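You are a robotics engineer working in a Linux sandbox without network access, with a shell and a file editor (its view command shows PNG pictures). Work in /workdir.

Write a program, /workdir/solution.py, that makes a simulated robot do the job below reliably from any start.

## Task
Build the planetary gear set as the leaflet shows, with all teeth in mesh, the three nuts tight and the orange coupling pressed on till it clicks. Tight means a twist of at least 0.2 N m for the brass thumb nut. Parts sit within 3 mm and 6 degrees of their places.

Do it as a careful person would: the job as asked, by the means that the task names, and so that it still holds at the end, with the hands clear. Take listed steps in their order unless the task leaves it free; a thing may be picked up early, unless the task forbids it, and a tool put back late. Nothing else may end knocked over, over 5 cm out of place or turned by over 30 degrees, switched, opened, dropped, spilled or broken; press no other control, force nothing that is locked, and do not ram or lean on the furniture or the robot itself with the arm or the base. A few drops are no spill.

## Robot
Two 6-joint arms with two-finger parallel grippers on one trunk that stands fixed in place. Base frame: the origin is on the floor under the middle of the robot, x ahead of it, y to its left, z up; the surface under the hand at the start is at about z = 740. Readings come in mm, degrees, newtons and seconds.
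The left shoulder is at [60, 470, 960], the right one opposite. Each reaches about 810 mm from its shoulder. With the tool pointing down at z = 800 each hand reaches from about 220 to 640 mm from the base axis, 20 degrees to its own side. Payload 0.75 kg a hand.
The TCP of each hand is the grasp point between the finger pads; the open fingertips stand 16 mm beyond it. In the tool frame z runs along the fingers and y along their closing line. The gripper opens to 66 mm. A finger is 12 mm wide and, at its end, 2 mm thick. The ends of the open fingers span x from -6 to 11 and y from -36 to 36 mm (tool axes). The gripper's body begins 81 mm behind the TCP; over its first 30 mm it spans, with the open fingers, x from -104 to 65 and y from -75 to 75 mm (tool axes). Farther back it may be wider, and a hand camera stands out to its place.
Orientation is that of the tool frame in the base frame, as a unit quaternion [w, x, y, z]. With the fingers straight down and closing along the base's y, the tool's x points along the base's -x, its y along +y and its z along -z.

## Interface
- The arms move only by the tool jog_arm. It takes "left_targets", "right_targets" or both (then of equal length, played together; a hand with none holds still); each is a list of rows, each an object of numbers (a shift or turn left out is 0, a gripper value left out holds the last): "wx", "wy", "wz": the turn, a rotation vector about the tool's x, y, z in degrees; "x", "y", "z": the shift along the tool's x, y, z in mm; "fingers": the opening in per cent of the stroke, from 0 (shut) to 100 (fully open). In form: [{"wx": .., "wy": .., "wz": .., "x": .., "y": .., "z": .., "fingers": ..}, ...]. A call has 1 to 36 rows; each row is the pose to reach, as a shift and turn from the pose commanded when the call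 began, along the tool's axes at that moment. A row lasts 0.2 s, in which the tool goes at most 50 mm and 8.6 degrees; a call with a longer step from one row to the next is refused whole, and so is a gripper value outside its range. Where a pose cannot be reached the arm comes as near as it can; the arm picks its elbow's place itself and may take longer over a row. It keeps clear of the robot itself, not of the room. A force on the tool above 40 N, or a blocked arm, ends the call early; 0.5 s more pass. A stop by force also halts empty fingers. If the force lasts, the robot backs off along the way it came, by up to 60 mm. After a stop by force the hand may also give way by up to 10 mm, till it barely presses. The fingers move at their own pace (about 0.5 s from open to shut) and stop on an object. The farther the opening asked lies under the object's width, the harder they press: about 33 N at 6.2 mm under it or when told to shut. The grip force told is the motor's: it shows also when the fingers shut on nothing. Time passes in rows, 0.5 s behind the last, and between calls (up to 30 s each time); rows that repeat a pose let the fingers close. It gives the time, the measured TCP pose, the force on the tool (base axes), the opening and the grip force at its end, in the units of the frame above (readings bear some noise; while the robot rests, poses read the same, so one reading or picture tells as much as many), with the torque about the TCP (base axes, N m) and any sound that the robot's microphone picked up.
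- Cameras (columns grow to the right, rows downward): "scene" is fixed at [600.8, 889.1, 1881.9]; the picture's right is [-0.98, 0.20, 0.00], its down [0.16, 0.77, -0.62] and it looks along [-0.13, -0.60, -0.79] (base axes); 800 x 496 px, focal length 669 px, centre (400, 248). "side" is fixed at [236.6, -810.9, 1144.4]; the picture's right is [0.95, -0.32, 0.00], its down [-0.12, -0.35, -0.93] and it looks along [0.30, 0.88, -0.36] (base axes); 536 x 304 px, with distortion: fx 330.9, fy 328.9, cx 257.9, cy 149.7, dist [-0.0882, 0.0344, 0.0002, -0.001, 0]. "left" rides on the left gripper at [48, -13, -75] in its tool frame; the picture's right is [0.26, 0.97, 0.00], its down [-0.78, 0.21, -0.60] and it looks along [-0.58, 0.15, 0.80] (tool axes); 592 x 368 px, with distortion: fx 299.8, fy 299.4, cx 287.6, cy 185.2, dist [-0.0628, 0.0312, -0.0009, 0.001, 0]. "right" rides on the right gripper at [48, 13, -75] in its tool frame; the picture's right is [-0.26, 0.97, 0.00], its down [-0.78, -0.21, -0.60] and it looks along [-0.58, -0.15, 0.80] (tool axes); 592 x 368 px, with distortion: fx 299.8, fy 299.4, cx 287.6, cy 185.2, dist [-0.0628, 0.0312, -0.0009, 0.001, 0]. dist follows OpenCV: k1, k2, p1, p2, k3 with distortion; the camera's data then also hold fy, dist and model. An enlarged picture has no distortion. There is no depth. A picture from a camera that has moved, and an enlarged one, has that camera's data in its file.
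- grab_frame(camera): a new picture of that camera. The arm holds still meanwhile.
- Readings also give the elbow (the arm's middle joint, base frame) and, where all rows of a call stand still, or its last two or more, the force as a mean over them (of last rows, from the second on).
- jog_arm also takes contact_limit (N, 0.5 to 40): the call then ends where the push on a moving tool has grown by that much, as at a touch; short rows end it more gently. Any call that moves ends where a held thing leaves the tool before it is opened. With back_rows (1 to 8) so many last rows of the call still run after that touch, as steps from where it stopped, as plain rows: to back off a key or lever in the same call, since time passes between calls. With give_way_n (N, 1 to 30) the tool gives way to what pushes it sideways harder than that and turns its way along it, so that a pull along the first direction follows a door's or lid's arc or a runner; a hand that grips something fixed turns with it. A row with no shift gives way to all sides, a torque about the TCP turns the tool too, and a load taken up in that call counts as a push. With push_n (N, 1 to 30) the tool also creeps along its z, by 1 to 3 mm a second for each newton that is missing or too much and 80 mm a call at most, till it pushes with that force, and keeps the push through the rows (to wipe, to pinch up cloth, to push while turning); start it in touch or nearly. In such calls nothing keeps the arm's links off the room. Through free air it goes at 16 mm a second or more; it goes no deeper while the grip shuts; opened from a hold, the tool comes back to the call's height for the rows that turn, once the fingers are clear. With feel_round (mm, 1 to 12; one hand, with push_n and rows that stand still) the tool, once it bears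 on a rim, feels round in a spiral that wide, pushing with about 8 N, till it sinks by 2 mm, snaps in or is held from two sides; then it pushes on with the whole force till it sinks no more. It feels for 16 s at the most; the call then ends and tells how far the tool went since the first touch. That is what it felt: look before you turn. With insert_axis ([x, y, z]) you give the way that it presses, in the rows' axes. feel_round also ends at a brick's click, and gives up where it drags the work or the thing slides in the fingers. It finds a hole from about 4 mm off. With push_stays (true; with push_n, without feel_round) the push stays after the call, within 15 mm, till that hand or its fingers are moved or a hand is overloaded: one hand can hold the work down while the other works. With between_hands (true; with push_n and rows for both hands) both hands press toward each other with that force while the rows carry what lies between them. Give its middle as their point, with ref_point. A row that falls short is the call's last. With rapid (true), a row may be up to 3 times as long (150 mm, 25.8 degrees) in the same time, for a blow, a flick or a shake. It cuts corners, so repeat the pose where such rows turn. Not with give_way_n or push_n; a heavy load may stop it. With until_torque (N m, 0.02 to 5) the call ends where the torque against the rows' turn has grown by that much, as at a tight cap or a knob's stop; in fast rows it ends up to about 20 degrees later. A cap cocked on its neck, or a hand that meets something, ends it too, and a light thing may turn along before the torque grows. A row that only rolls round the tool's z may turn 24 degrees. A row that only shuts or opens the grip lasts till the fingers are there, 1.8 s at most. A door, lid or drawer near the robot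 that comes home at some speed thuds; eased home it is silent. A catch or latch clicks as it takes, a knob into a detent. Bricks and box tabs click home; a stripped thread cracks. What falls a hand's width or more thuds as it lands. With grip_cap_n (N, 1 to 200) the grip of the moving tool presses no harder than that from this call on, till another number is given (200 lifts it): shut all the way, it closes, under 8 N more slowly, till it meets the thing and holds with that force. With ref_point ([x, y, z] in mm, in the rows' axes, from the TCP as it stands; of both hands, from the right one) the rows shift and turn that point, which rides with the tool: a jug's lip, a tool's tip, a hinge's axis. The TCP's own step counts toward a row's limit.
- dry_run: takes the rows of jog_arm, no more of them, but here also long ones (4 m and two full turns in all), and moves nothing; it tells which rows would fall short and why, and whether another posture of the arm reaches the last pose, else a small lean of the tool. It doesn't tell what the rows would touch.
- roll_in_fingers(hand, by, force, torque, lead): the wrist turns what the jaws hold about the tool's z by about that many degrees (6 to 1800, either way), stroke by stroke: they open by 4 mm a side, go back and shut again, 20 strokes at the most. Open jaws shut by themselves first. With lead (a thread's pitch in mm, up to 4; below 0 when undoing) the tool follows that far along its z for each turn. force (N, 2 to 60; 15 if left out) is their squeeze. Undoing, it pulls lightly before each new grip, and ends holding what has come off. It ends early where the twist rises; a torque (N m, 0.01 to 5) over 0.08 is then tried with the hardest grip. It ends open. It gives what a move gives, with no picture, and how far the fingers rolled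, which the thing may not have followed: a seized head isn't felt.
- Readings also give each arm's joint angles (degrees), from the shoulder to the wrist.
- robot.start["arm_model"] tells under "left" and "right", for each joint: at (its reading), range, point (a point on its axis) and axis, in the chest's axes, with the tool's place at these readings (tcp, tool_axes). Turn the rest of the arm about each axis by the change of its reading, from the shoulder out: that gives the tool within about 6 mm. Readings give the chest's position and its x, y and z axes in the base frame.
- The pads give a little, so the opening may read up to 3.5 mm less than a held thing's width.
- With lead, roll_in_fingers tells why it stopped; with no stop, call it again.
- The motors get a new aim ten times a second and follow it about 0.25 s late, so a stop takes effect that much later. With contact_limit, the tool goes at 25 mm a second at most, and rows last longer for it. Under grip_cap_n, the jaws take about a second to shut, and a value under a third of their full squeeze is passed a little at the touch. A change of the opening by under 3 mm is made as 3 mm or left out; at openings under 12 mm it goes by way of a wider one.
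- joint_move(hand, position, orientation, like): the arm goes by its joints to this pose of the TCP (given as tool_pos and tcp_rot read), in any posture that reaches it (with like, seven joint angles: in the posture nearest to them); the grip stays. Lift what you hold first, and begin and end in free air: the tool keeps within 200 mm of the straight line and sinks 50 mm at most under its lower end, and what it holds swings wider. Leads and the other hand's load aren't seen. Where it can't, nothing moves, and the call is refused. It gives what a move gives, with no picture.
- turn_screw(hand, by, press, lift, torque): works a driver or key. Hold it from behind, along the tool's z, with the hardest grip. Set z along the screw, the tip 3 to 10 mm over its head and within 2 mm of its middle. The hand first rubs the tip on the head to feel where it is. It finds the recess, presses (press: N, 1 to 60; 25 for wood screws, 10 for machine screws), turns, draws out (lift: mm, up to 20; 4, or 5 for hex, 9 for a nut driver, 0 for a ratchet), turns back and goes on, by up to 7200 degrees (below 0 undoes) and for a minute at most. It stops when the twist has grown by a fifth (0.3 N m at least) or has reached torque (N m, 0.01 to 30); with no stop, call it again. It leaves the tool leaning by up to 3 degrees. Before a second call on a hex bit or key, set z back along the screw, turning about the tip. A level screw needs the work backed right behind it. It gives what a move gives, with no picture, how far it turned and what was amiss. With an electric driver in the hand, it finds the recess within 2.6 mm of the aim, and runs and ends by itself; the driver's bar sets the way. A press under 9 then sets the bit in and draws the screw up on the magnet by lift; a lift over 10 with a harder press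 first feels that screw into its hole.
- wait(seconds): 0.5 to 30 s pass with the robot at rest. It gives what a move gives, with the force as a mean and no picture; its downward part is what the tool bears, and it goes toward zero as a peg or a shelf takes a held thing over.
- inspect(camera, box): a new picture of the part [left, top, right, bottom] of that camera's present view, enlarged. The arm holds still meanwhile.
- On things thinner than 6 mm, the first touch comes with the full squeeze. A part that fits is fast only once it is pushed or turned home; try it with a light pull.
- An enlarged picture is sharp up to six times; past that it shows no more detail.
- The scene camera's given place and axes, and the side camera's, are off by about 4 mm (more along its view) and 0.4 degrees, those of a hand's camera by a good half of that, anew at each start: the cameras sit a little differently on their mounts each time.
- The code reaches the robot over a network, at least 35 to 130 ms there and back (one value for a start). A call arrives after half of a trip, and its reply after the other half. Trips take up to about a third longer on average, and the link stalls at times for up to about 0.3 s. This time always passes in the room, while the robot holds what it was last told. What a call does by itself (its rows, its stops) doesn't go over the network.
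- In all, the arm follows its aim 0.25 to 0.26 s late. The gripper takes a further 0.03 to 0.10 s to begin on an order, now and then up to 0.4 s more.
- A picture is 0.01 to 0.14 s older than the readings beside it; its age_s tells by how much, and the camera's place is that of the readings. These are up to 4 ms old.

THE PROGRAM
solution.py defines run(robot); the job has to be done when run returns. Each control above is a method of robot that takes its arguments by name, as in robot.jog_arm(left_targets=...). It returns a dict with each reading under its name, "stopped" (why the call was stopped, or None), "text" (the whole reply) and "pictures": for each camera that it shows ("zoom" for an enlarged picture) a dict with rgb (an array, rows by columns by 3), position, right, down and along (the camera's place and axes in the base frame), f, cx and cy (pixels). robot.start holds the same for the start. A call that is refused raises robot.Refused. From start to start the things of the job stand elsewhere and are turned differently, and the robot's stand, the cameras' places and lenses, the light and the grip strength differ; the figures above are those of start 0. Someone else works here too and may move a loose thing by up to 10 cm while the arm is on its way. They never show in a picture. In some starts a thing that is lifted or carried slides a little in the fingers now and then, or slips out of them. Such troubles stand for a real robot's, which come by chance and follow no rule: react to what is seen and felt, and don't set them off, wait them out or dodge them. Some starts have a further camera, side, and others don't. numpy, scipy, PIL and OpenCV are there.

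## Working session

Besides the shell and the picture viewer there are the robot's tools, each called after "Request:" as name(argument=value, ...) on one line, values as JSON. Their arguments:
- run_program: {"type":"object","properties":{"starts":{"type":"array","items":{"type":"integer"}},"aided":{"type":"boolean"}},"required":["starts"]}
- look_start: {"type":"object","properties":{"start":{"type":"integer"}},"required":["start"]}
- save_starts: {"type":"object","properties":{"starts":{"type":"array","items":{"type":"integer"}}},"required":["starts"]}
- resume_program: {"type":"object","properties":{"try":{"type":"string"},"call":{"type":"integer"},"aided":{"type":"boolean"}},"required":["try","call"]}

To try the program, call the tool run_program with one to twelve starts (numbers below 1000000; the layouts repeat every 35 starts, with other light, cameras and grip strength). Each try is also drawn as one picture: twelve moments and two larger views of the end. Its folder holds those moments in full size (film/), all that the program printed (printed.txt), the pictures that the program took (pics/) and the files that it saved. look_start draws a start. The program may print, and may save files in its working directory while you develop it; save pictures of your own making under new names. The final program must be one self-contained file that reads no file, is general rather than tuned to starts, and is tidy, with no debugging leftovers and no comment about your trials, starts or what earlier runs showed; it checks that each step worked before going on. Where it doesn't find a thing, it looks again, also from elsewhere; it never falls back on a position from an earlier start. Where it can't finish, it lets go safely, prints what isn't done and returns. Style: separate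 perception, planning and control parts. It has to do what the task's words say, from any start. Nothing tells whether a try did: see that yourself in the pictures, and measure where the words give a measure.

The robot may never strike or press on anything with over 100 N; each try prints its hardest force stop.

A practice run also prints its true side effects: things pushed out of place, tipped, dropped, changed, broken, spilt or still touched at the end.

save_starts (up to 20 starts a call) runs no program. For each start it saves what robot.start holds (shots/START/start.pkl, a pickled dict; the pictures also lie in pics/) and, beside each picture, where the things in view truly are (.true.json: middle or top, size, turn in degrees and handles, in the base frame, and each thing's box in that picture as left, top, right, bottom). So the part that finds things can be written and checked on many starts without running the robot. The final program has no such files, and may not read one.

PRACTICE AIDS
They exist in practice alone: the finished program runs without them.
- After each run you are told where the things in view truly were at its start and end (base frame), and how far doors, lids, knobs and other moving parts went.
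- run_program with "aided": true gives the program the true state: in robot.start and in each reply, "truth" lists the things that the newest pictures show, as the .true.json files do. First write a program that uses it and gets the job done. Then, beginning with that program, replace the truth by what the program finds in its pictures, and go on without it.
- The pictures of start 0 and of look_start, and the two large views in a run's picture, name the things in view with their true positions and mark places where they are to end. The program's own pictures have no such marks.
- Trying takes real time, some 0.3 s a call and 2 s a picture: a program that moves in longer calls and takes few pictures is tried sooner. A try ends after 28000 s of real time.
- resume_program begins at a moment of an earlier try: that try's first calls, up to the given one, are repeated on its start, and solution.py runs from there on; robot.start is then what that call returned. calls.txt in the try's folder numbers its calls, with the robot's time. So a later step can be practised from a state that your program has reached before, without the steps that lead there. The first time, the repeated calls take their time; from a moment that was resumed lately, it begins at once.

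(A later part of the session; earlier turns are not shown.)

```bash
cd /workdir; sed -n 200,340p src/k_hand.py; cat src/l_job.py
```

```text
        path = [goal @ upright(polar(width * min(1, step / 3, (16 - step) / 3), 45 * step, height)) for step in range(17)]
        forces = [-UP * force * min(1, (step + 1) / 2) for step in range(17)]
        self.stopped(self.follow([place @ inverse(self.hold) for place in path], forces=forces))
        self.see_held()

    def pass_catch(self, goal, catch):
        """Lowers the part past a height at which it may catch; gives its goal, which a gear may have turned."""
        low, past = max(catch - 7, -3), max(catch - 4, 1.8)
        self.sink(goal, low)
        for width, force, angle in ((1.5, 4, 12), (3.0, 6, -6), (3.0, 9, -12), (1.5, 9, 18)):
            if self.offset(goal)[2] < past:
                return goal
            if self.held.kind is SUN and self.offset(goal)[2] < 16.5:
                self.sink(goal, catch + 3)
                goal = goal @ pose(about_z(angle))
                self.stopped(self.follow(between(self.tool, self.over(goal, catch + 3), 2, 4), free=False))
            else:
                self.work_in(goal, width, force)
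            self.sink(goal, low)
        if self.offset(goal)[2] < past:
            return goal
        raise Mishap(f'the {self.held.kind.name} caught on its way in')

    def lower(self, goal):
        for catch in self.held.kind.catches:
            if self.offset(goal)[2] > catch + 12:
                self.stopped(self.glide(self.over(goal, catch + 6), 4, free=False))
                goal = self.line_up(goal, catch + 5)
            goal = self.pass_catch(goal, catch)
        height = math.inf
        while 1.5 < self.offset(goal)[2] < height - 2:
            height = self.offset(goal)[2]
            self.sink(goal, max(height - 12, -3))
        return goal

    def press_home(self, goal):
        """Pushes the coupling on till it clicks."""
        for force in (8, 14, 20, 26):
            tool = self.over(goal, self.offset(goal)[2])
            self.stopped(self.follow([tool] * 4, forces=[-UP * force * share for share in (0.7, 0.85, 1, 1)]))
            if any(sound in self.reply.get('heard', '') for sound in ('snap', 'click')):
                return

    def roll(self, angle, step, opening, **options):
        """Sets the fingers, then turns the hand about its own axis."""
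        count = math.ceil(abs(angle) / step)
        rows = [{'fingers': 100 * opening / STROKE}] + [{'wz': angle * (row + 1) / count} for row in range(count)]
        self.note(self.robot.jog_arm(**{self.side + '_targets': rows}, **options))
        self.command = self.command @ pose(about_z(angle))
        if self.reply['stopped']:
            self.lose_track(stopped=True)
            self.ease()
        return self.reply['stopped']

    def take_new_hold(self, nut, goal):
        """Lets go of the nut, turns back and centres the fingers on it; gives its height over its seat."""
        self.roll(-158 - solve_joints(self.side, self.command)[5], 23.9, 34)
        self.bench.see_assembly(self.look())
        goal = self.bench.slot_near(NUT, goal)
        fit = self.bench.see_mounted(self.look(apply(goal, ball(UP * 12, 22))), nut, goal)
        offset = pose_twist(inverse(goal) @ fit.pose)
        if fit.score < 0.6 or np.linalg.norm(offset[:2]) > 2.5:
            raise Mishap('the nut is not on its stud')
        nut.pose = fit.pose
        middle = goal[:3, 3] + UP * (offset[2] + NUT.grip[1] + TIP - 0.5)
        if np.linalg.norm(self.tool[:3, 3] - middle) > 1.8:
            self.follow(between(self.tool, pose(aligning(self.tool[:3, 2], -UP) @ self.tool[:3, :3], middle), 1.5), free=False)
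        return offset[2]

    def screw_down(self, nut, goal):
        """Runs the nut down its stud with a light grip, then tightens it slowly with a firm one."""
        self.held, self.extra_sag = None, self.idle_sag
        self.ease()
        self.roll(158 - solve_joints(self.side, self.command)[5], 23.9, 22.5)
        heights = [self.take_new_hold(nut, goal)]
        while heights[-1] > 0.85:
            if len(heights) > 3 and heights[-4] - heights[-1] < 0.6:
                raise Mishap('the nut does not run down its stud')
            self.roll(min(316, (heights[-1] - 0.6) * 360 / THREAD_PITCH), 23.9, 22.5)
            heights.append(self.take_new_hold(nut, goal))
        for _ in range(4):
            if self.roll(155, 4.5, 0, until_torque=0.2) or self.roll(145, 4.5, 0, until_torque=0.2):
                torques = []
                while len(torques) < 6 and (len(torques) < 3 or max(torques) < NUT_TORQUE):
                    self.roll(2.5, 3, 0)
                    torques.append(self.reply[self.side + '_torque'][2])
                self.ease()
                if max(torques) >= NUT_TORQUE:
                    return
            self.take_new_hold(nut, goal)
        raise Mishap('the nut does not come tight')

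    def inspect_mounted(self, thing, goal):
        """Steps back from a part that was let go in the housing, and makes sure that it sits in its place."""
        self.rise(40, 14, opening=STROKE)
        for swing in (-30, 30, None):
            self.bench.see_assembly(self.look(self.bench.housing.bounds), learn=True)
            goal = self.bench.slot_near(thing.kind, goal)
            picture = self.look(apply(goal, thing.kind.bounds), 0.3)
            self.bench.see_assembly(picture)
            goal = self.bench.slot_near(thing.kind, goal)
            fit = self.bench.see_mounted(picture, thing, goal)
            offset = pose_twist(inverse(goal) @ fit.pose)
            if fit.score > 0.45 and np.abs(offset[:3]).max() < 2 and np.linalg.norm(offset[3:5]) < 4:
                thing.pose = upright([*fit.pose[:2, 3], goal[2, 3]], yaw_of(fit.pose))
                return self.bench.set_mounted(thing)
            if swing:
                self.view(goal[:3, 3], 220, 12, swing)
        if fit.score > 0.45:
            thing.pose = fit.pose
        else:
            self.bench.lose(thing, goal[:3, 3])
        raise Mishap(f'the {thing.kind.name} does not sit in its place')

    def mount(self, move):
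        thing, kind = move.thing, move.thing.kind
        self.take(thing, move.grasp)
        self.travel(self.over(move.goal, kind.catches[0] + 7))
        self.see_held()
        goal = self.lower(self.line_up(move.goal, kind.catches[0] + 3))
        if kind is COUPLING:
            self.press_home(goal)
        if kind is NUT:
            try:
                self.screw_down(thing, goal)
            finally:
                self.grip(34)
                self.rise(45, 6)
                self.anchor()
                self.roll(-solve_joints(self.side, self.command)[5], 23.9, STROKE)
        else:
            self.let_go(6)
        self.inspect_mounted(thing, goal)


# ======================================================================== the job

class Unfinished(Exception):
    """The job cannot go on."""


class Job:
    """The order of the work, and what to do when a step fails."""

    CALIBRATION_VIEWS = [(260, 20, 35, 30, 0), (260, 10, -35, -30, 0), (230, 0, 0, 50, -15), (230, 0, 0, -50, 15), (250, 35, 0, 0, 0)]

    def __init__(self, robot):
        models = [ArmModel(side) for side in ('left', 'right')]
        self.bench = Bench(models)
        self.hands = [Builder(robot, model, self.bench) for model in models]
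        self.hands[0].partner, self.hands[1].partner = self.hands[::-1]
        self.builder = None

    def sight_housing(self, hand, aims):
        """Searches for the housing round these points; gives a picture of it and its fit."""
        for aim, swing in itertools.product(aims, (0, 25)):
            for _ in range(2):
                if not hand.view(np.array([*aim[:2], TABLE + 20]), 340, 0, swing):
                    break
                picture = hand.look()
                spots = [picture.on_level(picture.pixels(patch.spot), TABLE + 25) for patch in green_patches(picture)[:3]]
                fits = [fit_housing(picture, upright([*spot[:2], TABLE]), 55) for spot in spots]
                if not fits:
                    break
                fit = max(fits, key=merit_of)
                if fit.score > 0.62 and fit.count > 200:
                    return picture, fit
                aim = spots[0]
        raise Unfinished('the housing was not found')

    def calibrate(self, hand):
        """Measures the housing from several sides, which tells the errors of the arm and its camera."""
        bench = self.bench
        aims = [(500, 90), (500, -150), (500, 300)]
        picture, fit = self.sight_housing(hand, [bench.housing.position] + aims if bench.housing else aims)
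        if not bench.housing:
            bench.place_housing(fit.pose)
        bench.learn(picture, fit)
        for manner in self.CALIBRATION_VIEWS:
            if hand.view(bench.housing.position + UP * 50, *manner):
                picture = hand.look(ball(bench.housing.position + UP * 45, 95), 0.12)
                fit = fit_housing(picture, bench.housing.pose, 35, (-4, 0, 4))
                if fit.score > 0.55 and fit.count > 150:
                    bench.learn(picture, fit)

    def survey(self, hand, distance, patience, sought=None):
        """Looks over the table on this arm's side, each time from where most of it is still unseen.

        What known things hide is looked at as often as patience tells. The survey ends when all of the sought kinds are found.
        """
        table, sign = self.bench.table, np.sign(SHOULDERS[hand.side][1])
        share = TableMap.WORK_AREA & (sign * TableMap.CELLS[..., 1] > -20)
        if hand.width < STROKE - 2:
            hand.park()
        wide = hand.look()
        views = [(view, table.would_search(wide, view @ hand.model.mount) & share) for view in survey_views(hand.model, distance)]
        while sought is None or set(sought) & set(self.bench.missing()):
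            wanted = ~table.searched & (table.looks < patience)
            gains = np.array([np.sum(cells & wanted) * TableMap.CELL ** 2 for _, cells in views])
            if gains.max() < (1500 if sought else 7000):
                break
            ways = [np.abs(hand.model.joints_for(view) - hand.joints).max() for view, _ in views]
            hand.travel(views[int(np.argmax(gains / np.add(ways, 150)))][0], STROKE)
            hand.scan()

    def set_up(self):
        for hand in self.hands:
            hand.park()
        for hand in self.hands:
            self.calibrate(hand)
            self.survey(hand, 380, 1)
        self.bench.table.conclude(self.bench.things)
        for hand in self.hands[::-1]:
            if self.bench.missing():
                self.survey(hand, 330, 2, self.bench.missing())
        self.bench.table.conclude(self.bench.things)
        self.builder = choose_builder(self.hands, self.bench)

    def search(self, kind):
        """Looks for a part: first round where one was lost, then over the whole table."""
        bench = self.bench
        bench.table.search_anew()
        for spot, distance, swing in [(spot, *manner) for spot in bench.lost for manner in ((330, 0), (300, 40), (300, -40))]:
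            hand = min(self.hands, key=lambda hand: reach_of(hand.side, spot) - 60 * (not hand.parked))
            if kind in bench.missing() and hand.view(np.array([*spot[:2], TABLE]), distance, -6, swing):
                hand.scan()
        bench.lost = []
        for distance in (380, 270):
            bench.table.search_anew()
            for hand in sorted(self.hands, key=lambda hand: hand.parked):
                if kind in bench.missing():
                    self.survey(hand, distance, 2, [kind])
        if not bench.loose(kind):
            raise Unfinished(f'no {kind.name} was found')

    def find_housing_again(self, hand):
        bench = self.bench
        for swing in (25, -25):
            hand.view(bench.housing.position + UP * 50, 260, 0, swing)
            picture = hand.look(bench.housing.bounds, 0.15)
            fit = fit_housing(picture, bench.housing.pose, 30, range(-30, 31, 4))
            if fit.score < 0.55:
                picture, fit = self.sight_housing(hand, [bench.housing.position])
            if swing > 0:
                bench.place_housing(fit.pose)
            bench.learn(picture, fit)

    def drag(self, plan):
        hand, thing, shift = plan.arm, plan.thing, plan.goal[:3, 3] - plan.thing.position
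        if thing is self.bench.housing:
            if self.bench.see_assembly(hand.hover(thing, plan.grasp)).score < 0.4:
                return self.find_housing_again(hand)
        else:
            hand.find_again(thing, plan.grasp)
        hand.close_on(thing, plan.grasp)
        hand.pull(thing, shift)
        if thing is self.bench.housing:
            self.find_housing_again(hand)

    def perform(self, plan):
        """Carries a plan out, or first takes one part out of its way."""
        if plan.blockers:
            name = plan.thing.kind.name
            plan = cheapest(plan_clearing(self.hands, self.builder, self.bench, blocker, plan.ground) for blocker in plan.blockers)
            if not plan:
                raise Unfinished(f'there is no room to move the {name}')
        {'mount': plan.arm.mount, 'carry': plan.arm.carry, 'drag': self.drag}[plan.action](plan)

    def bring_housing(self):
        """Takes a step toward having the housing where the builder reaches all of it; tells whether it is there."""
        plan = plan_housing(self.builder, self.bench)
        if not plan:
            raise Unfinished('the housing cannot be brought within reach')
        if plan.action:
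            self.perform(plan)
        return not plan.action

    def advance(self, kind):
        """Takes a step toward having all parts of a kind mounted; tells whether they are."""
        bench = self.bench
        if len(bench.mounted(kind)) == kind.count:
            return True
        if not bench.loose(kind) or bench.lost and kind in bench.missing():
            self.search(kind)
        things = [thing for thing in bench.loose(kind) if bench.in_housing(thing)] or bench.loose(kind)
        plan = plan_part(self.hands, self.builder, bench, things)
        if not plan:
            raise Unfinished(f'the {kind.name} cannot be taken')
        self.perform(plan)
        return False

    def put_back(self):
        """Sets whatever a hand still holds down where it came from."""
        for hand in self.hands:
            if hand.held:
                hand.rise(hand.held.kind.catches[0] + 12, 4)
                hand.set_down(hand.origin)

    def pursue(self, step, most):
        """Repeats a step till it tells that it is done."""
        for _ in range(most):
            try:
                self.put_back()
                if step():
                    return
            except Mishap as mishap:
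                print(f'Trying again: {mishap}.')
        raise Unfinished('a step failed too often')

    def build(self):
        if not self.builder:
            self.set_up()
        if self.bench.mounted() == [self.bench.housing]:
            self.pursue(self.bring_housing, 16)
        for kind in LEAFLET:
            self.pursue(functools.partial(self.advance, kind), 8 + 4 * kind.count)

    def finish(self):
        """Lets go safely and takes the hands out of the way."""
        for step in [self.put_back] + [hand.park for hand in sorted(self.hands, key=lambda hand: hand.parked)]:
            try:
                step()
            except Mishap as mishap:
                print(f'While letting go, {mishap}.')


def run(robot):
    job = Job(robot)
    try:
        job.build()
    except (Unfinished, Mishap, robot.Refused) as trouble:
        print(f'Stopping: {trouble}.')
    job.finish()
    left = [kind.name for kind in LEAFLET if len(job.bench.mounted(kind)) < kind.count]
    print('Not mounted: ' + ', '.join(left) + '.' if left else 'The gear set is built.')
```

```bash
cd /workdir; cat src/d_parts.py src/h_bench.py
```

```text
STUDS = [polar(66, angle)[:2] for angle in (60, 180, 300)]
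PIN_HOLES = [polar(30, angle)[:2] for angle in (0, 120, 240)]


def eared_disc(low, high, bore=0.0, hole=3.35):
    """The outline that housing, ring gear and cover share: a round wall with an ear for each stud."""
    shape = Shape().solid(56, low, high, bore=bore)
    for stud in STUDS:
        angle = bearing_of(stud)
        shape.arc(56, high, start=angle + 12, end=angle + 108, count=20)
        shape.arc(9.9, high, stud, angle - 90, angle + 90, count=8).arc(hole, high, stud, count=8)
        shape.solid(10, low, high, stud, bore=hole).solid(6.5, low, high, stud * 56 / 66)
    return shape


def housing_shape():
    shape = eared_disc(0, 53.9, bore=46, hole=3).post(56, 14, 51, count=4)
    shape.arc(46, 53.9, count=60).arcs((46, 30.1), (21.4, 34.7), (25.7, 35.8), count=24).solid(25.7, 30, 35.8, bore=21.6)
    shape.slab(-88, 80, -80, 80, 12)
    for stud in STUDS:
        shape.post(3, 57, 97, stud, count=8).arc(1.95, 101, stud, count=6).solid(3, 54, 101, stud)
    return shape


def spider(shape, hub, end, low, high):
    """Adds the three arms of the carrier or its top."""
    for hole in PIN_HOLES:
        along = pose(about_z(bearing_of(hole)))
        for side in (-end, end):
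            shape.line(apply(along, [hub, side, high]), apply(along, [27, side, high]), count=5)
        shape.solid(end, low, high, hole * 0.5).solid(end - 2, low, high, hole * 0.6)
    return shape


def carrier_shape():
    shape = Shape().arcs((4, 44.1), (6, 41), (10, 24.7), count=18).post(6, 26, 40, count=4)
    shape.solid(6, 25, 41).solid(4, 41, 44.1).solid(10, 0, 24.7).solid(16, 10, 15.2)
    for hole in PIN_HOLES:
        shape.arc(5.15, 22.1, hole, count=12).arc(6.2, 23.1, hole, count=12).arc(10.05, 22.7, hole, count=20)
        shape.post(10, 11, 21, hole, count=3).solid(10, 10, 22.7, hole, bore=6.2)
    return spider(shape, 15, 9.5, 10, 15.2)


def carrier_top_shape():
    shape = Shape().arcs((9.5, 9.2), (15.05, 8.9), (9.5, 0.5), count=28).solid(15, 0, 8.9, bore=9.5)
    for hole in PIN_HOLES:
        angle = bearing_of(hole)
        shape.arc(5.45, 3.7, hole, count=16).arc(9.5, 3.7, hole, angle - 90, angle + 90, count=12)
        shape.solid(9.5, 0, 3.7, hole, bore=5.45)
        along = pose(about_z(angle))
        for side in (-9.5, 9.5):
            shape.line(apply(along, [14, side, 3.7]), apply(along, [30, side, 3.7]), count=5)
        shape.solid(7.5, 0, 3.7, hole * 0.57)
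    return shape


def bearing_shape(bore, radius, height, seal):
    shape = Shape().arcs((bore + 0.75, height), (seal[0], height), (seal[1], height), (radius - 1.05, height))
    shape.arcs((radius, height - 1), (radius, 0.9), (bore, 0.9), count=24).post(radius, 2, height - 2, count=3)
    return shape.solid(radius, 0.9, height - 1, bore=bore)


def pin_shape():
    return Shape().arcs((3.55, 33), (5, 30.8), (5, 1.5), count=24).post(5, 3, 29, count=10).solid(5, 1.5, 30.8).solid(3.55, 0, 33)


def bush_shape():
    shape = Shape().arcs((5.35, 17.1), (7.2, 16.6), (11, 1.6)).post(7.2, 3, 15, count=5)
    return shape.solid(7.2, 0, 16.6, bore=5.3).solid(11, 0, 1.6, bore=7)


def planet_shape():
    shape = Shape().arcs((8.25, 15.2), (12.4, 15.2), count=40).arc(7.45, 1.7, count=16)
    return shape.solid(12.4, 0, 15.2, bore=7.6).solid(17, 0, 12, bore=13)


def ring_shape():
    return eared_disc(0, 18, bore=47.4).arc(47.4, 18, count=60).solid(48, 0, 15, bore=43.6)


def sun_shape():
    shape = Shape().arcs((3.1, 70.9), (4.7, 68.6), (6.4, 59.8), (7.4, 58.4), (8.5, 20.8), count=20).arc(12.4, 15.1, count=40)
    shape.post(7.4, 23, 57, count=8).solid(3.1, 68, 70.9).solid(4.7, 58, 68.6).solid(7.4, 20, 58.4).solid(8.5, 15, 20.8)
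    return shape.solid(12.4, 0, 15.1).solid(17, 0, 12, bore=13)


def cover_shape():
    shape = eared_disc(0, 19.3).arcs((8.95, 27.2), (17.7, 31.2), (22.9, 31.6)).arc(23, 19.4, count=20)
    return shape.solid(23, 19, 31.6, bore=17.8).solid(18, 19, 27.2, bore=9)


def nut_shape():
    shape = Shape().arcs((3.35, 15), (12, 15), count=36).post(12.9, 2, 13, count=4)
    return shape.solid(12.9, 1, 14, bore=3.3).solid(12, 0, 15, bore=3.3)


def coupling_shape():
    shape = Shape().arcs((16.75, 29), (18.75, 27), (18.75, 17), count=40).post(18.75, 18, 26, count=3)
    return shape.solid(16.75, 27, 29).solid(18.75, 17, 27).solid(11, 0, 17)


def parts_block_shape():
    shape = Shape().slab(-107.5, 107.5, -26, 26, 16).arc(10.4, 16, (50.3, 0), count=16)
    for x in (-87.5, -53.5, -19.5):
        shape.arc(5.4, 16, (x, 0), count=10)
    return shape


class Kind:
    """A kind of thing.

    grip: the width that the fingers hold and the height of their tips on the part;
    seat: the height of its foot in the housing;
    catches: the heights over its seat at which it may catch on its way down;
    period: the turn after which it looks the same (0 for round parts); weight: in newtons;
    hue: the logarithms of red and of blue over green on its top, counted from the table's.
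    """

    def __init__(self, name, shape, grip=None, seat=0.0, catches=(), period=0, count=1, weight=0.8, hue=(-0.13, 0.25)):
        self.name, self.shape, self.grip, self.seat, self.catches = name, shape, grip, seat, catches
        self.period, self.count, self.weight, self.hue = period, count, weight, hue
        self.radius, self.height = float(np.linalg.norm(shape.crown[:, :2], axis=1).max()), float(shape.crown[:, 2].max())
        self.bounds = np.array([polar(self.radius, angle, z) for angle in range(0, 360, 45) for z in (0, self.height)])


HOUSING = Kind('gear housing', housing_shape(), (10, 42), period=360, weight=0)
PARTS_BLOCK = Kind('parts block', parts_block_shape(), period=360, hue=(-0.5, 0.5))
LARGE_BEARING = Kind('large bearing', bearing_shape(10, 21, 12, (13.3, 17.8)), (42, 6.5), 30, (5.8,))
CARRIER = Kind('planet carrier', carrier_shape(), (12, 29), 31, (11,), period=120, weight=1.9)
PIN = Kind('planet pin', pin_shape(), (10, 20), 46.5, (7.6,), count=3)
BUSH = Kind('bronze bush', bush_shape(), (14.4, 7), 54.2, (25,), count=3, hue=(0.17, -0.35))
PLANET = Kind('planet gear', planet_shape(), (33, 4), 56, (23, 15.4), count=3)
RING = Kind('ring gear', ring_shape(), (12, 5), 54, (47, 17.5), period=120, weight=5.8)
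SUN = Kind('sun gear shaft', sun_shape(), (14.8, 34), 55.4, (18.8, 15), weight=1.8)
CARRIER_TOP = Kind('carrier top', carrier_top_shape(), (30, 4.2), 71.4, (55, 7.7), period=120)
COVER = Kind('housing cover', cover_shape(), (46, 22), 71.5, (40, 29), period=120, weight=3.4, hue=(-0.38, 0.12))
SMALL_BEARING = Kind('small bearing', bearing_shape(7.5, 17.5, 11, (10.55, 14.65)), (35, 5.3), 99.2, (28, 17), hue=(0.55, 0.03))
NUT = Kind('thumb nut', nut_shape(), (25.5, 4), 90.9, (12.5,), count=3, hue=(0.06, -0.55))
COUPLING = Kind('orange coupling', coupling_shape(), (37.5, 17), 114.4, (12.2,), hue=(0.22, -0.12))
LEAFLET = [LARGE_BEARING, CARRIER, PIN, BUSH, PLANET, RING, SUN, CARRIER_TOP, COVER, SMALL_BEARING, NUT, COUPLING]
THREAD_PITCH = 1.0
NUT_TORQUE = 0.3                                    # N m as read, of which the wrist's own friction takes up to 0.08


class Thing:
    """One part, where it was last seen."""

    def __init__(self, kind, placed):
        self.kind, self.pose, self.mounted = kind, placed, False

    def gap_to(self, point):
        """How far, seen from above, a point lies from this thing."""
        return float(np.linalg.norm(self.crown[:, :2] - point[:2], axis=1).min())

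    @property
    def position(self):
        return self.pose[:3, 3]

    @property
    def crown(self):
        return apply(self.pose, self.kind.shape.crown)

    @property
    def bounds(self):
        return apply(self.pose, self.kind.bounds)


class Bench:
    """What is known about the things on the table, and how pictures keep it up to date."""

    TURNING = (CARRIER, PIN, BUSH, PLANET, CARRIER_TOP)

    def __init__(self, models):
        self.calibration = Calibration(models)
        self.housing, self.things, self.table = None, [], TableMap()
        self.lost = []                              # the spots near which parts went missing

    def place_housing(self, roughly):
        """Takes note of a new place of the housing."""
        self.calibration.housing_moved(roughly)
        if not self.housing:
            self.housing = Thing(HOUSING, self.calibration.housing)
            self.housing.mounted = True
            self.things.append(self.housing)
        self.move_group(self.mounted(), self.housing, self.calibration.housing)

    def learn(self, picture, fit):
        """Takes a measurement of the housing into the calibration."""
        self.calibration.add(picture.model, picture.joints, inverse(picture.camera) @ fit.pose, fit.information)
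        self.move_group(self.mounted(), self.housing, self.calibration.housing)

    def lose(self, thing, spot):
        self.things.remove(thing)
        self.lost.append(spot)

    def set_mounted(self, thing):
        thing.mounted = True
        if len(self.mounted(thing.kind)) == thing.kind.count:
            self.things = [other for other in self.things if other.mounted or other.kind is not thing.kind]

    def in_housing(self, thing):
        return thing.position[2] > TABLE + 20 and np.linalg.norm((thing.position - self.housing.position)[:2]) < 80

    def add(self, new):
        """Takes in a thing that was found; it replaces what was thought to stand in its place."""
        def stays(thing):
            if PARTS_BLOCK in (thing.kind, new.kind):
                return thing.kind is not new.kind
            return thing.mounted or min(map(thing.gap_to, new.crown[::3])) > 2.5

        self.things = list(filter(stays, self.things)) + [new]

    def imagine(self, things):
        """This bench with other things on it, for planning."""
        bench = copy.copy(self)
        bench.things = things
        return bench

    def loose(self, kind=None):
        return [thing for thing in self.things if not thing.mounted and thing.kind in ([kind] if kind else LEAFLET)]

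    def missing(self):
        return [kind for kind in LEAFLET + [PARTS_BLOCK] if sum(thing.kind is kind for thing in self.things) < kind.count]

    def mounted(self, *kinds):
        return [thing for thing in self.things if thing.mounted and (not kinds or thing.kind in kinds)]

    def obstacles(self, *but):
        return np.vstack([thing.crown for thing in self.things if thing not in but] + [np.zeros((0, 3))])

    def hiders(self, *but, near=None):
        return [(thing.kind.shape, thing.pose) for thing in self.things if thing not in but
                and (near is None or np.linalg.norm(thing.position[:2] - near[:2]) < 80 + thing.kind.radius)]

    def slots(self, kind):
        """The free places in the housing for this kind of part."""
        if kind is PIN:
            carrier = self.mounted(CARRIER)[0]
            spots = [(apply(carrier.pose, [*hole, 22]), carrier) for hole in PIN_HOLES]
        elif kind in (BUSH, PLANET):
            spots = [(apply(pin.pose, [0, 0, pin.kind.height]), pin) for pin in self.mounted(PIN if kind is BUSH else BUSH)]
        elif kind is NUT:
            spots = [(apply(self.housing.pose, [*stud, 101]), self.housing) for stud in STUDS]
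        else:
            base = {SUN: CARRIER, CARRIER_TOP: CARRIER, SMALL_BEARING: SUN, COUPLING: SUN}.get(kind, HOUSING)
            spots = [(apply(thing.pose, [0, 0, thing.kind.height]), thing) for thing in self.mounted(base)]
        yaw = yaw_of(spots[0][1].pose) + (60 if kind is CARRIER else 0)
        return [upright([x, y, self.housing.position[2] + kind.seat], yaw) for (x, y, _), _ in spots
                if all(math.hypot(x - other.position[0], y - other.position[1]) > 12 for other in self.mounted(kind))]

    def slot_near(self, kind, goal):
        """The free place that is nearest to a goal, turned as nearly like the goal as the part allows."""
        slot = min(self.slots(kind), key=lambda slot: np.linalg.norm((slot - goal)[:3, 3]))
        yaw = yaw_of(goal) + (wrap(yaw_of(slot) - yaw_of(goal), kind.period) if kind.period else 0)
        return pose(aligning(UP, self.housing.pose[:3, 2]) @ about_z(yaw), slot[:3, 3])

    def move_group(self, group, lead, placed):
        change = twist_pose(pose_twist(placed @ inverse(lead.pose)))
        for thing in group:
            thing.pose = change @ thing.pose

    def fit_group(self, picture, group, lead, prior, spread, reaches):
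        shape = Shape()
        for thing in group:
            relative = inverse(lead.pose) @ thing.pose
            shape.include(thing.kind.shape, upright(relative[:3, 3], yaw_of(relative)))
        hiders = self.hiders(*group, near=lead.position)
        return picture.refine(shape, lead.pose, looseness(spread), hiders, prior, reaches)

    def see_assembly(self, picture, learn=False):
        """Sets the housing, with all that is in it, to where this picture shows it; then finds the carrier's turn."""
        fixed = [thing for thing in self.mounted() if thing.kind not in self.TURNING]
        self.move_group(self.mounted(), self.housing, self.calibration.housing)
        fit = self.fit_group(picture, fixed, self.housing, None, (1, 1, 0.7, 0.15, 0.15, 0.4), (2.5, 1.5, 0.8, 0.5, 0.3))
        if learn and fit.score > 0.5 and fit.count > 120:
            self.learn(picture, fit)
        if fit.score > 0.3:
            self.move_group(self.mounted(), self.housing, fit.pose)
        if self.mounted(CARRIER) and not self.mounted(COVER):
            self.see_carrier(picture)
        return fit

    def see_carrier(self, picture):
        group, carrier = self.mounted(*self.TURNING), self.mounted(CARRIER)[0]
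        centred = self.housing.pose @ upright([0, 0, CARRIER.seat], yaw_of(inverse(self.housing.pose) @ carrier.pose))
        fit = self.fit_group(picture, group, carrier, centred, (0.2, 0.2, 0.3, 0.3, 0.3, 3), (2.5, 1.5, 0.8, 0.5, 0.3))
        if fit.score > 0.3:
            self.move_group(group, carrier, fit.pose)
        return fit

    def see_mounted(self, picture, thing, expected):
        """Fits a part near its place in the housing; it may still stand too high."""
        hiders = self.hiders(thing, near=expected[:3, 3])
        loose = looseness((0.7, 0.7, 2, 2, 2, 5))
        starts = [thing.pose] + [shifted(expected, UP * height) for height in np.arange(0, thing.kind.catches[0] + 5, 2.0)]
        return max((picture.refine(thing.kind.shape, start, loose, hiders) for start in starts), key=merit_of)

    def fit_standing(self, picture, kind, guess, reach, turns, but=None):
        """Fits a thing that stands within reach of the guess: on the table, or askew on the parts block."""
        hiders, grain = self.hiders(but, near=guess[:3, 3]), 2.0 if kind.period else 1.0
        guesses = [guess @ pose(about_z(angle)) for angle in turns]
        fits = []
        for start in picture.slide(kind.shape, guesses, reach, hiders, keep=4, grain=grain):
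            flat = upright([*start[:2, 3], TABLE], yaw_of(start))
            fits.append(picture.refine(kind.shape, start, looseness((5, 5, 0.5, 0.15, 0.15, 5)), hiders, flat, (2, 1.2, 0.8, 0.5, 0.3, 0.3)))
            if kind in LEAFLET and any(thing.kind is PARTS_BLOCK and thing.gap_to(start[:3, 3]) < kind.radius for thing in self.things):
                spread = (5, 5, 3, 6, 6, 5) if kind.radius > 25 else (5, 5, 3, 0.5, 0.5, 5)
                fit = picture.refine(kind.shape, start, looseness(spread), hiders, flat, (4, 3, 2, 1.5, 1.2, 0.8, 0.5, 0.3, 0.3))
                fits.append(fit._replace(score=fit.score - 0.03))
        return max(fits, key=merit_of, default=Fit(guess, 0.0, 0, np.zeros((6, 6))))

    def see_loose(self, picture, thing):
        """Fits a part near the place where it was last seen."""
        if self.in_housing(thing):
            self.see_assembly(picture)
            return self.see_mounted(picture, thing, self.slot_near(thing.kind, thing.pose))
        return self.fit_standing(picture, thing.kind, thing.pose, 14, (-6, -3, 0, 3, 6) if thing.kind.period else (0,), thing)

    def see_held(self, picture, thing, hold):
        """Fits the part in the fingers; hold is its pose in the tool's frame as last known."""
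        pinch, hiders = picture.tool @ pose(position=Gripper.PINCH), self.hiders(thing, near=(picture.tool @ hold)[:3, 3])
        fits = []
        for slide, tip in ((0, 0), (0, 6), (0, -6), (-3, 0), (3, 0), (0, 12), (0, -12), (-3, 8), (-3, -8), (3, 8), (3, -8)):
            expected = pinch @ pose(about_y(tip), [0, 0, slide]) @ inverse(pinch) @ picture.tool @ hold
            fits.append(picture.refine(thing.kind.shape, expected, looseness((1.5, 1, 1.5, 1.5, 2.5, 2), expected, pinch),
                                       hiders, reaches=(2.5, 1.8, 1.2, 0.8, 0.5, 0.3, 0.3)))
            if fits[-1].score > 0.65:
                break
        return max(fits, key=merit_of)
```

```bash
cd /workdir; cat dev/mk.sh dev/build.sh dev/h_main.py dev/h_state.py 2>/dev/null | head -220; cat dev/plansim.py dev/ed.py
```

```text
#!/bin/bash
# mk.sh STOP RESUME ; env LIMIT (real s), MOST (mishaps)
cd /workdir; echo "STOP, RESUME, LIMIT, MOST = ${1:-None}, ${2:-None}, ${LIMIT:-1500}, ${MOST:-4}" > dev/h_opt.py; dev/build.sh h_state.py h_opt.py h_main.py $3
#!/bin/bash
cd /workdir; cat src/*.py > dev/core.py; cat dev/core.py dev/tools.py > dev/lib.py
if [ -n "$1" ]; then (cat dev/lib.py dev/h_common.py; for f in "$@"; do cat dev/$f; done) > solution.py; else cp dev/core.py solution.py; fi
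python -m py_compile solution.py && python dev/lint.py solution.py
import gzip, traceback
np.set_printoptions(linewidth=200, suppress=True, precision=1)
class G: t0 = time.time(); over = False; mishaps = 0; robot = None; job = None; fits = []; pics = 0
def log(*a):
    with open('log.txt', 'a') as f: print('%4d %6.1f' % (G.robot.n, G.robot.t), *a, file=f)
def snap(tag, pic, *items):
    im = None
    for (shape, placed, hid), col in zip(items, ((255, 0, 255), (0, 255, 255), (255, 255, 0))): im = draw(pic, shape, placed, im, col, hid)
    im = pic.rgb[:, :, ::-1].copy() if im is None else im
    cv2.putText(im, f'{G.robot.n} {tag}', (4, 14), 0, 0.5, (0, 0, 255), 1); os.makedirs('d', exist_ok=True); cv2.imwrite(f'd/{G.robot.n:04d}_{tag.split()[0]}.jpg', im)
def after(owner, name, fn):
    orig = owner[name] if isinstance(owner, dict) else getattr(owner, name)
    def g(*a, **k):
        t0 = time.time(); r = orig(*a, **k); G.dt = time.time() - t0
        fn(r, *a, **k); return r
    owner.__setitem__(name, g) if isinstance(owner, dict) else setattr(owner, name, g)
def before(owner, name, fn):
    orig = getattr(owner, name)
    def g(*a, **k):
        fn(*a, **k); return orig(*a, **k)
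    setattr(owner, name, g)
class Rec2(Rec):
    t = 0.0
    def __getattr__(s, k):
        if k.startswith('__') or k == 'r': raise AttributeError(k)
        f = getattr(s.r, k)
        def g(**kw):
            if time.time() - G.t0 > LIMIT and not G.over: G.over = True; log('!! TIME LIMIT'); raise Unfinished('time limit')
            s.n += 1; r = f(**kw); s.t = r.get('t', s.t)
            if r.get('stopped') and 'torque grew' not in r['stopped']: log('!! STOP', r['stopped'][:110])
            if r.get('heard'): log('!! heard', r['heard'])
            return r
        return g
def xy(p): return '(%.0f %.0f)' % (p[0], p[1])
def show_move(m): return m and '%s %s %s cost %.1f head %.0f lean %d -> %s' % (m.arm.side, m.thing.kind.name, xy(m.thing.position), m.cost, m.grasp.heading, m.grasp.lean, xy(m.goal[:3, 3]))
def on_identify(r, bench, wide, close, patch, kinds):
    best = sorted(G.fits, key=lambda x: -x[1].score)[:3]; G.fits = []
    hue = np.median(close.sample(close.hue, apply(r.pose, r.kind.shape.faces)), axis=0).astype(float).round(2).tolist() if r else ''
    log('identify', xy(patch.spot), 'a%.0f r%.0f' % (patch.area, patch.radius), r and r.kind.name, hue, '|', *['%s %.2f n%d' % (k.name, f.score, f.count) for k, f in best], '%.1fs' % G.dt)
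    snap('id ' + (r.kind.name if r else ''), close, *([(r.kind.shape, r.pose, ())] if r else []))
def checkpoint(j, *a):
    os.makedirs('ck', exist_ok=True); pickle.dump(dump_job(j, G.robot.n), gzip.open(f'ck/{G.robot.n:04d}.pkl', 'wb', 1))
    if G.mishaps > MOST: raise Unfinished('too many mishaps')
    if STOP and (STOP == 'setup' or a and a[0].name == STOP): raise Unfinished('stop asked')
def instrument():
    g = instrument.__globals__
    after(Bench, 'fit_standing', lambda r, s, p, kind, *a: G.fits.append((kind, r)))
    after(g, 'identify', on_identify)
    after(g, 'fit_housing', lambda r, p, *a: log('housing fit %.2f n%d' % (r.score, r.count), xy(r.pose[:3, 3]), '%.0f' % yaw_of(r.pose)))
    after(Hand, 'scan', lambda r, s: log('scanned', s.side, xy(s.tool[:3, 3]), 'missing', len(s.bench.missing())))
    after(Bench, 'see_loose', lambda r, s, p, t: (G.fits.clear(), log(' loose %.2f' % r.score, pose_twist(inverse(t.pose) @ r.pose)), snap('loose %.2f' % r.score, p, (t.kind.shape, r.pose, ()))))
    after(Bench, 'see_held', lambda r, s, p, t, hold: (log(' held %.2f n%d' % (r.score, r.count), pose_twist(inverse(p.tool @ hold) @ r.pose)), snap('held %.2f' % r.score, p, (t.kind.shape, r.pose, ()))))
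    after(Bench, 'see_mounted', lambda r, s, p, t, e: (log(' seated %.2f n%d' % (r.score, r.count), pose_twist(inverse(e) @ r.pose)), snap('seated %.2f' % r.score, p, (t.kind.shape, r.pose, s.hiders(t, near=t.position)))))
    after(Bench, 'see_carrier', lambda r, s, p: setattr(G, 'carrier', 'carrier %.2f %.1f' % (r.score, yaw_of(inverse(s.housing.pose) @ r.pose))))
    after(Bench, 'see_assembly', lambda r, s, p, learn=False: (setattr(G, 'asm', 'asm %.2f n%d %s' % (r.score, r.count, (r.pose - s.calibration.housing)[:3, 3])), setattr(G, 'pic', p), learn and log(' ', G.asm, getattr(G, 'carrier', ''))))
    after(Builder, 'see_goal', lambda r, s, goal: (log(' align', s.offset(r), G.asm, getattr(G, 'carrier', '')), snap('align', G.pic, *[(x.kind.shape, x.pose, s.bench.hiders(x, near=x.position)) for x in [s.bench.housing] + s.bench.mounted(CARRIER) + [s.held]])))
    after(Hand, 'sink', lambda r, s, goal, h, *a: log(' sink %.1f' % h, s.offset(goal), 'F', s.force))
    after(Builder, 'work_in', lambda r, s, goal, w, f: log(' ! work', w, f, s.offset(goal), 'F', s.force))
    after(Builder, 'roll', lambda r, s, a, step, o, **k: step < 20 and log(' roll %.0f' % a, 'Tz', s.reply[s.side + '_torque'][2], 'w', s.width, bool(r)))
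    after(Hand, 'close_on', lambda r, s, t, g: log(' gripped w', s.width, 'F', s.reply[s.side + '_grip_force'], 'err', (s.tool - grasp_pose(t.kind, t.pose, *g[1:]))[:3, 3]))
    before(Builder, 'mount', lambda s, m: log('MOUNT', show_move(m)))
    before(Hand, 'carry', lambda s, m: log('CARRY', show_move(m)))
    before(Job, 'drag', lambda s, p: log('DRAG', show_move(p), 'side', p.grasp.side))
    before(Job, 'perform', lambda s, p: p.blockers and log('BLOCKED', p.action, show_move(p), [b.kind.name for b in p.blockers]))
    after(Hand, 'pull', lambda r, s, t, shift: log(' pulled', shift, xy(t.position)))
    before(Job, 'search', lambda s, k: log('SEARCH', k.name))
    Mishap.__init__ = lambda s, m: (log('!! MISHAP', m), setattr(G, 'mishaps', G.mishaps + 1), None)[2]
    before(Job, 'advance', checkpoint); before(Job, 'bring_housing', checkpoint)
    after(Job, 'set_up', lambda r, s: (log('SETUP', s.builder.side, 'missing', [k.name for k in s.bench.missing()], len(s.bench.things)), cv2.imwrite('map.png', map_image(s.bench))))
    def started(r, s, robot):
        G.job = s
        if RESUME: st = pickle.load(gzip.open(RESUME)); load_job(s, st); robot.n = st['n']; robot.t = st['t']
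    after(Job, '__init__', started)
core_run = run
def run(robot):
    G.robot = Rec2(robot); instrument()
    try: core_run(G.robot)
    except Exception: log(traceback.format_exc()); print('crash')
    log('END real %.0f cpu %.0f' % (time.time() - G.t0, time.process_time()))


KINDS = {k.name: k for k in LEAFLET + [HOUSING, PARTS_BLOCK]}
def dump_job(j, n):
    b = j.bench
    hands = [{k: (b.things.index(v) if k == 'held' and v else v) for k, v in h.__dict__.items() if k not in ('robot', 'model', 'bench', 'partner', 'reply') and not callable(v)} for h in j.hands]
    return dict(n=n, t=j.hands[0].reply['t'], hands=hands, builder=j.builder and j.builder.side, errors=[h.model.errors for h in j.hands], things=[dict(t.__dict__, kind=t.kind.name) for t in b.things],
                places=b.calibration.places, sightings=b.calibration.sightings, table=dict(b.table.__dict__, dismissed=[]), lost=b.lost)
def load_job(j, st):
    b = j.bench; b.things = []
    for d in st['things']:
        t = Thing(None, None); t.__dict__.update(d); t.kind = KINDS[d['kind']]; b.things.append(t)
    b.housing = next(t for t in b.things if t.kind is HOUSING); b.calibration.places, b.calibration.sightings = st['places'], st['sightings']; b.table.__dict__.update(st['table']); b.lost = st['lost']
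    for h, d, e in zip(j.hands, st['hands'], st['errors']):
        h.__dict__.update(d); h.model.adopt(e); h.held = None if d['held'] is None else b.things[d['held']]
        if h.side == st['builder']: j.builder = h
def map_image(b, scale=3):
    T = b.table; m = np.dstack([(T.votes > 0) * 60 + (T.room > 0) * 60, (T.room > 0) * 110, T.seen * 70]).astype(np.uint8); m[T.index(T.clutter)] = 200
    m = np.ascontiguousarray(cv2.resize(m[::-1, ::-1], None, fx=scale, fy=scale, interpolation=cv2.INTER_NEAREST))
    for t in b.things:
        for p in t.crown: cv2.circle(m, map_px(p, scale), 1, (0, 255, 0) if t.mounted else (255, 0, 255), -1)
    for t in b.things: cv2.putText(m, t.kind.name.split()[-1][:4], map_px(t.position, scale), 0, 0.4, (255, 255, 255), 1)
    return m
def map_px(p, scale=3):
    c = TableMap.CELLS; return (int((c[-1, -1, 1] + 2.5 - p[1]) / 5 * scale), int((c[-1, -1, 0] + 2.5 - p[0]) / 5 * scale))
from replay import *
import time
notes = []
def follow(s, path, free=True, forces=None, **o):
    w = s.held.kind.weight if s.held else 0; bad = set(); last = s.joints
    for t in path:
        q = s.model.joints_for(t)
        if not s.model.reaches(t): bad.add('lim%d' % np.argmax((q < JOINT_LOW) | (q > JOINT_HIGH)))
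        if shoulder_load(s.side, q, w) > 11.6: bad.add('load')
        if np.abs(q - last).max() > 14: bad.add('jump%d' % np.abs(q - last).argmax())
        last = q
        pts = np.vstack([s.bench.obstacles(s.held, G.target), s.bench.table.clutter])
        if G.check and Gripper(66 if not s.held else s.held.kind.grip[0]).clearance(t, pts) < 2: bad.add('close')
        if s.held and len(s.bench.table.clutter):
            B = apply(t @ s.hold, s.held.kind.bounds); c = s.bench.table.clutter
            if np.any((np.linalg.norm(B[:, None, :2] - c[:, :2], axis=2) < 8)): bad.add('clutter')
    s.joints = last; G.rows += len(path)
    if bad: notes.append('!' + ','.join(bad))
class G: target = None; check = True; rows = 0
Arm.follow = follow; Arm.anchor = lambda s: None; Arm.look = lambda s, *a: None; Hand.stopped = lambda s, r: r
def take(s, thing, grasp):
    G.target = thing; s.hover(thing, grasp); t = grasp_pose(thing.kind, thing.pose, *grasp[1:]); s.joints = s.model.joints_for(t); s.held = thing; s.hold = inverse(t) @ thing.pose
    s.joints = s.model.joints_for(within_reach(s.model, shifted(t, UP * 35), thing.kind.weight))
def put(s, goal, h):
    s.travel(s.over(goal, h)); t = s.held; t.pose = goal; s.joints = s.model.joints_for(within_reach(s.model, s.over(goal, 70))); s.held = None; return t
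def nm(t): return t.kind.name.split()[0][:4] if t.kind in (RING, SUN, LARGE_BEARING, SMALL_BEARING) else t.kind.name.split()[-1][:4]
def carry(s, m):
    notes.append('%s:carry-%s(%.0f>%.0f c%.1f l%d)' % (s.side[0], nm(m.thing), reach_of(s.side, m.thing.position), reach_of(s.side, m.goal[:3, 3]), m.cost, m.grasp.lean)); take(s, m.thing, m.grasp); put(s, m.goal, 25)
def mount(s, m):
    if m.cost > 2.5 or s is not G.job.builder: notes.append('%s:%s(%.0f c%.1f l%d)' % (s.side[0], nm(m.thing), reach_of(s.side, m.thing.position), m.cost, m.grasp.lean))
    take(s, m.thing, m.grasp); s.bench.set_mounted(put(s, m.goal, m.thing.kind.catches[0] + 7))
Hand.carry = carry; Builder.mount = mount
odrag = Job.drag
def drag(j, p):
    notes.append('%s:DRAG-%s(%.0f>%.0f c%.1f l%d)' % (p.arm.side[0], nm(p.thing), reach_of(p.arm.side, p.thing.position), reach_of(p.arm.side, p.goal[:3, 3]), p.cost, p.grasp.lean))
    G.target = p.thing; p.arm.hover(p.thing, p.grasp)
    if p.thing is j.bench.housing: j.bench.place_housing(p.goal)
    else: p.thing.pose = p.goal
Job.drag = drag
if __name__ == '__main__':
  for k in map(int, sys.argv[1:]):
    j = G.job = Job(Fake(k, None)); load_job(j, pickle.load(gzip.open(f'/workdir/st/{k}.pkl'))); notes.clear(); t0 = time.time(); G.rows = 0
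    j.bench.table.conclude(j.bench.things); j.builder = choose_builder(j.hands, j.bench); im = map_image(j.bench, 2)
    try: j.build(); end = 'OK'
    except Unfinished as e: end = 'FAIL ' + str(e)
    cv2.imwrite(f'/workdir/v/p{k}.png', np.hstack([im, map_image(j.bench, 2)]))
    print(k, j.builder.side, end, '%.0fs' % (time.time() - t0), G.rows, ' '.join(notes), flush=True)
def sub(f, a, b):
    f='/workdir/'+f; s=open(f).read(); assert s.count(a)==1, (f,s.count(a),a); open(f,'w').write(s.replace(a,b))
def cut(f, a, b, new):
    f='/workdir/'+f; s=open(f).read(); i=s.index(a); j=s.index(b,i+1) if b else len(s); open(f,'w').write(s[:i]+new+s[j:])
```

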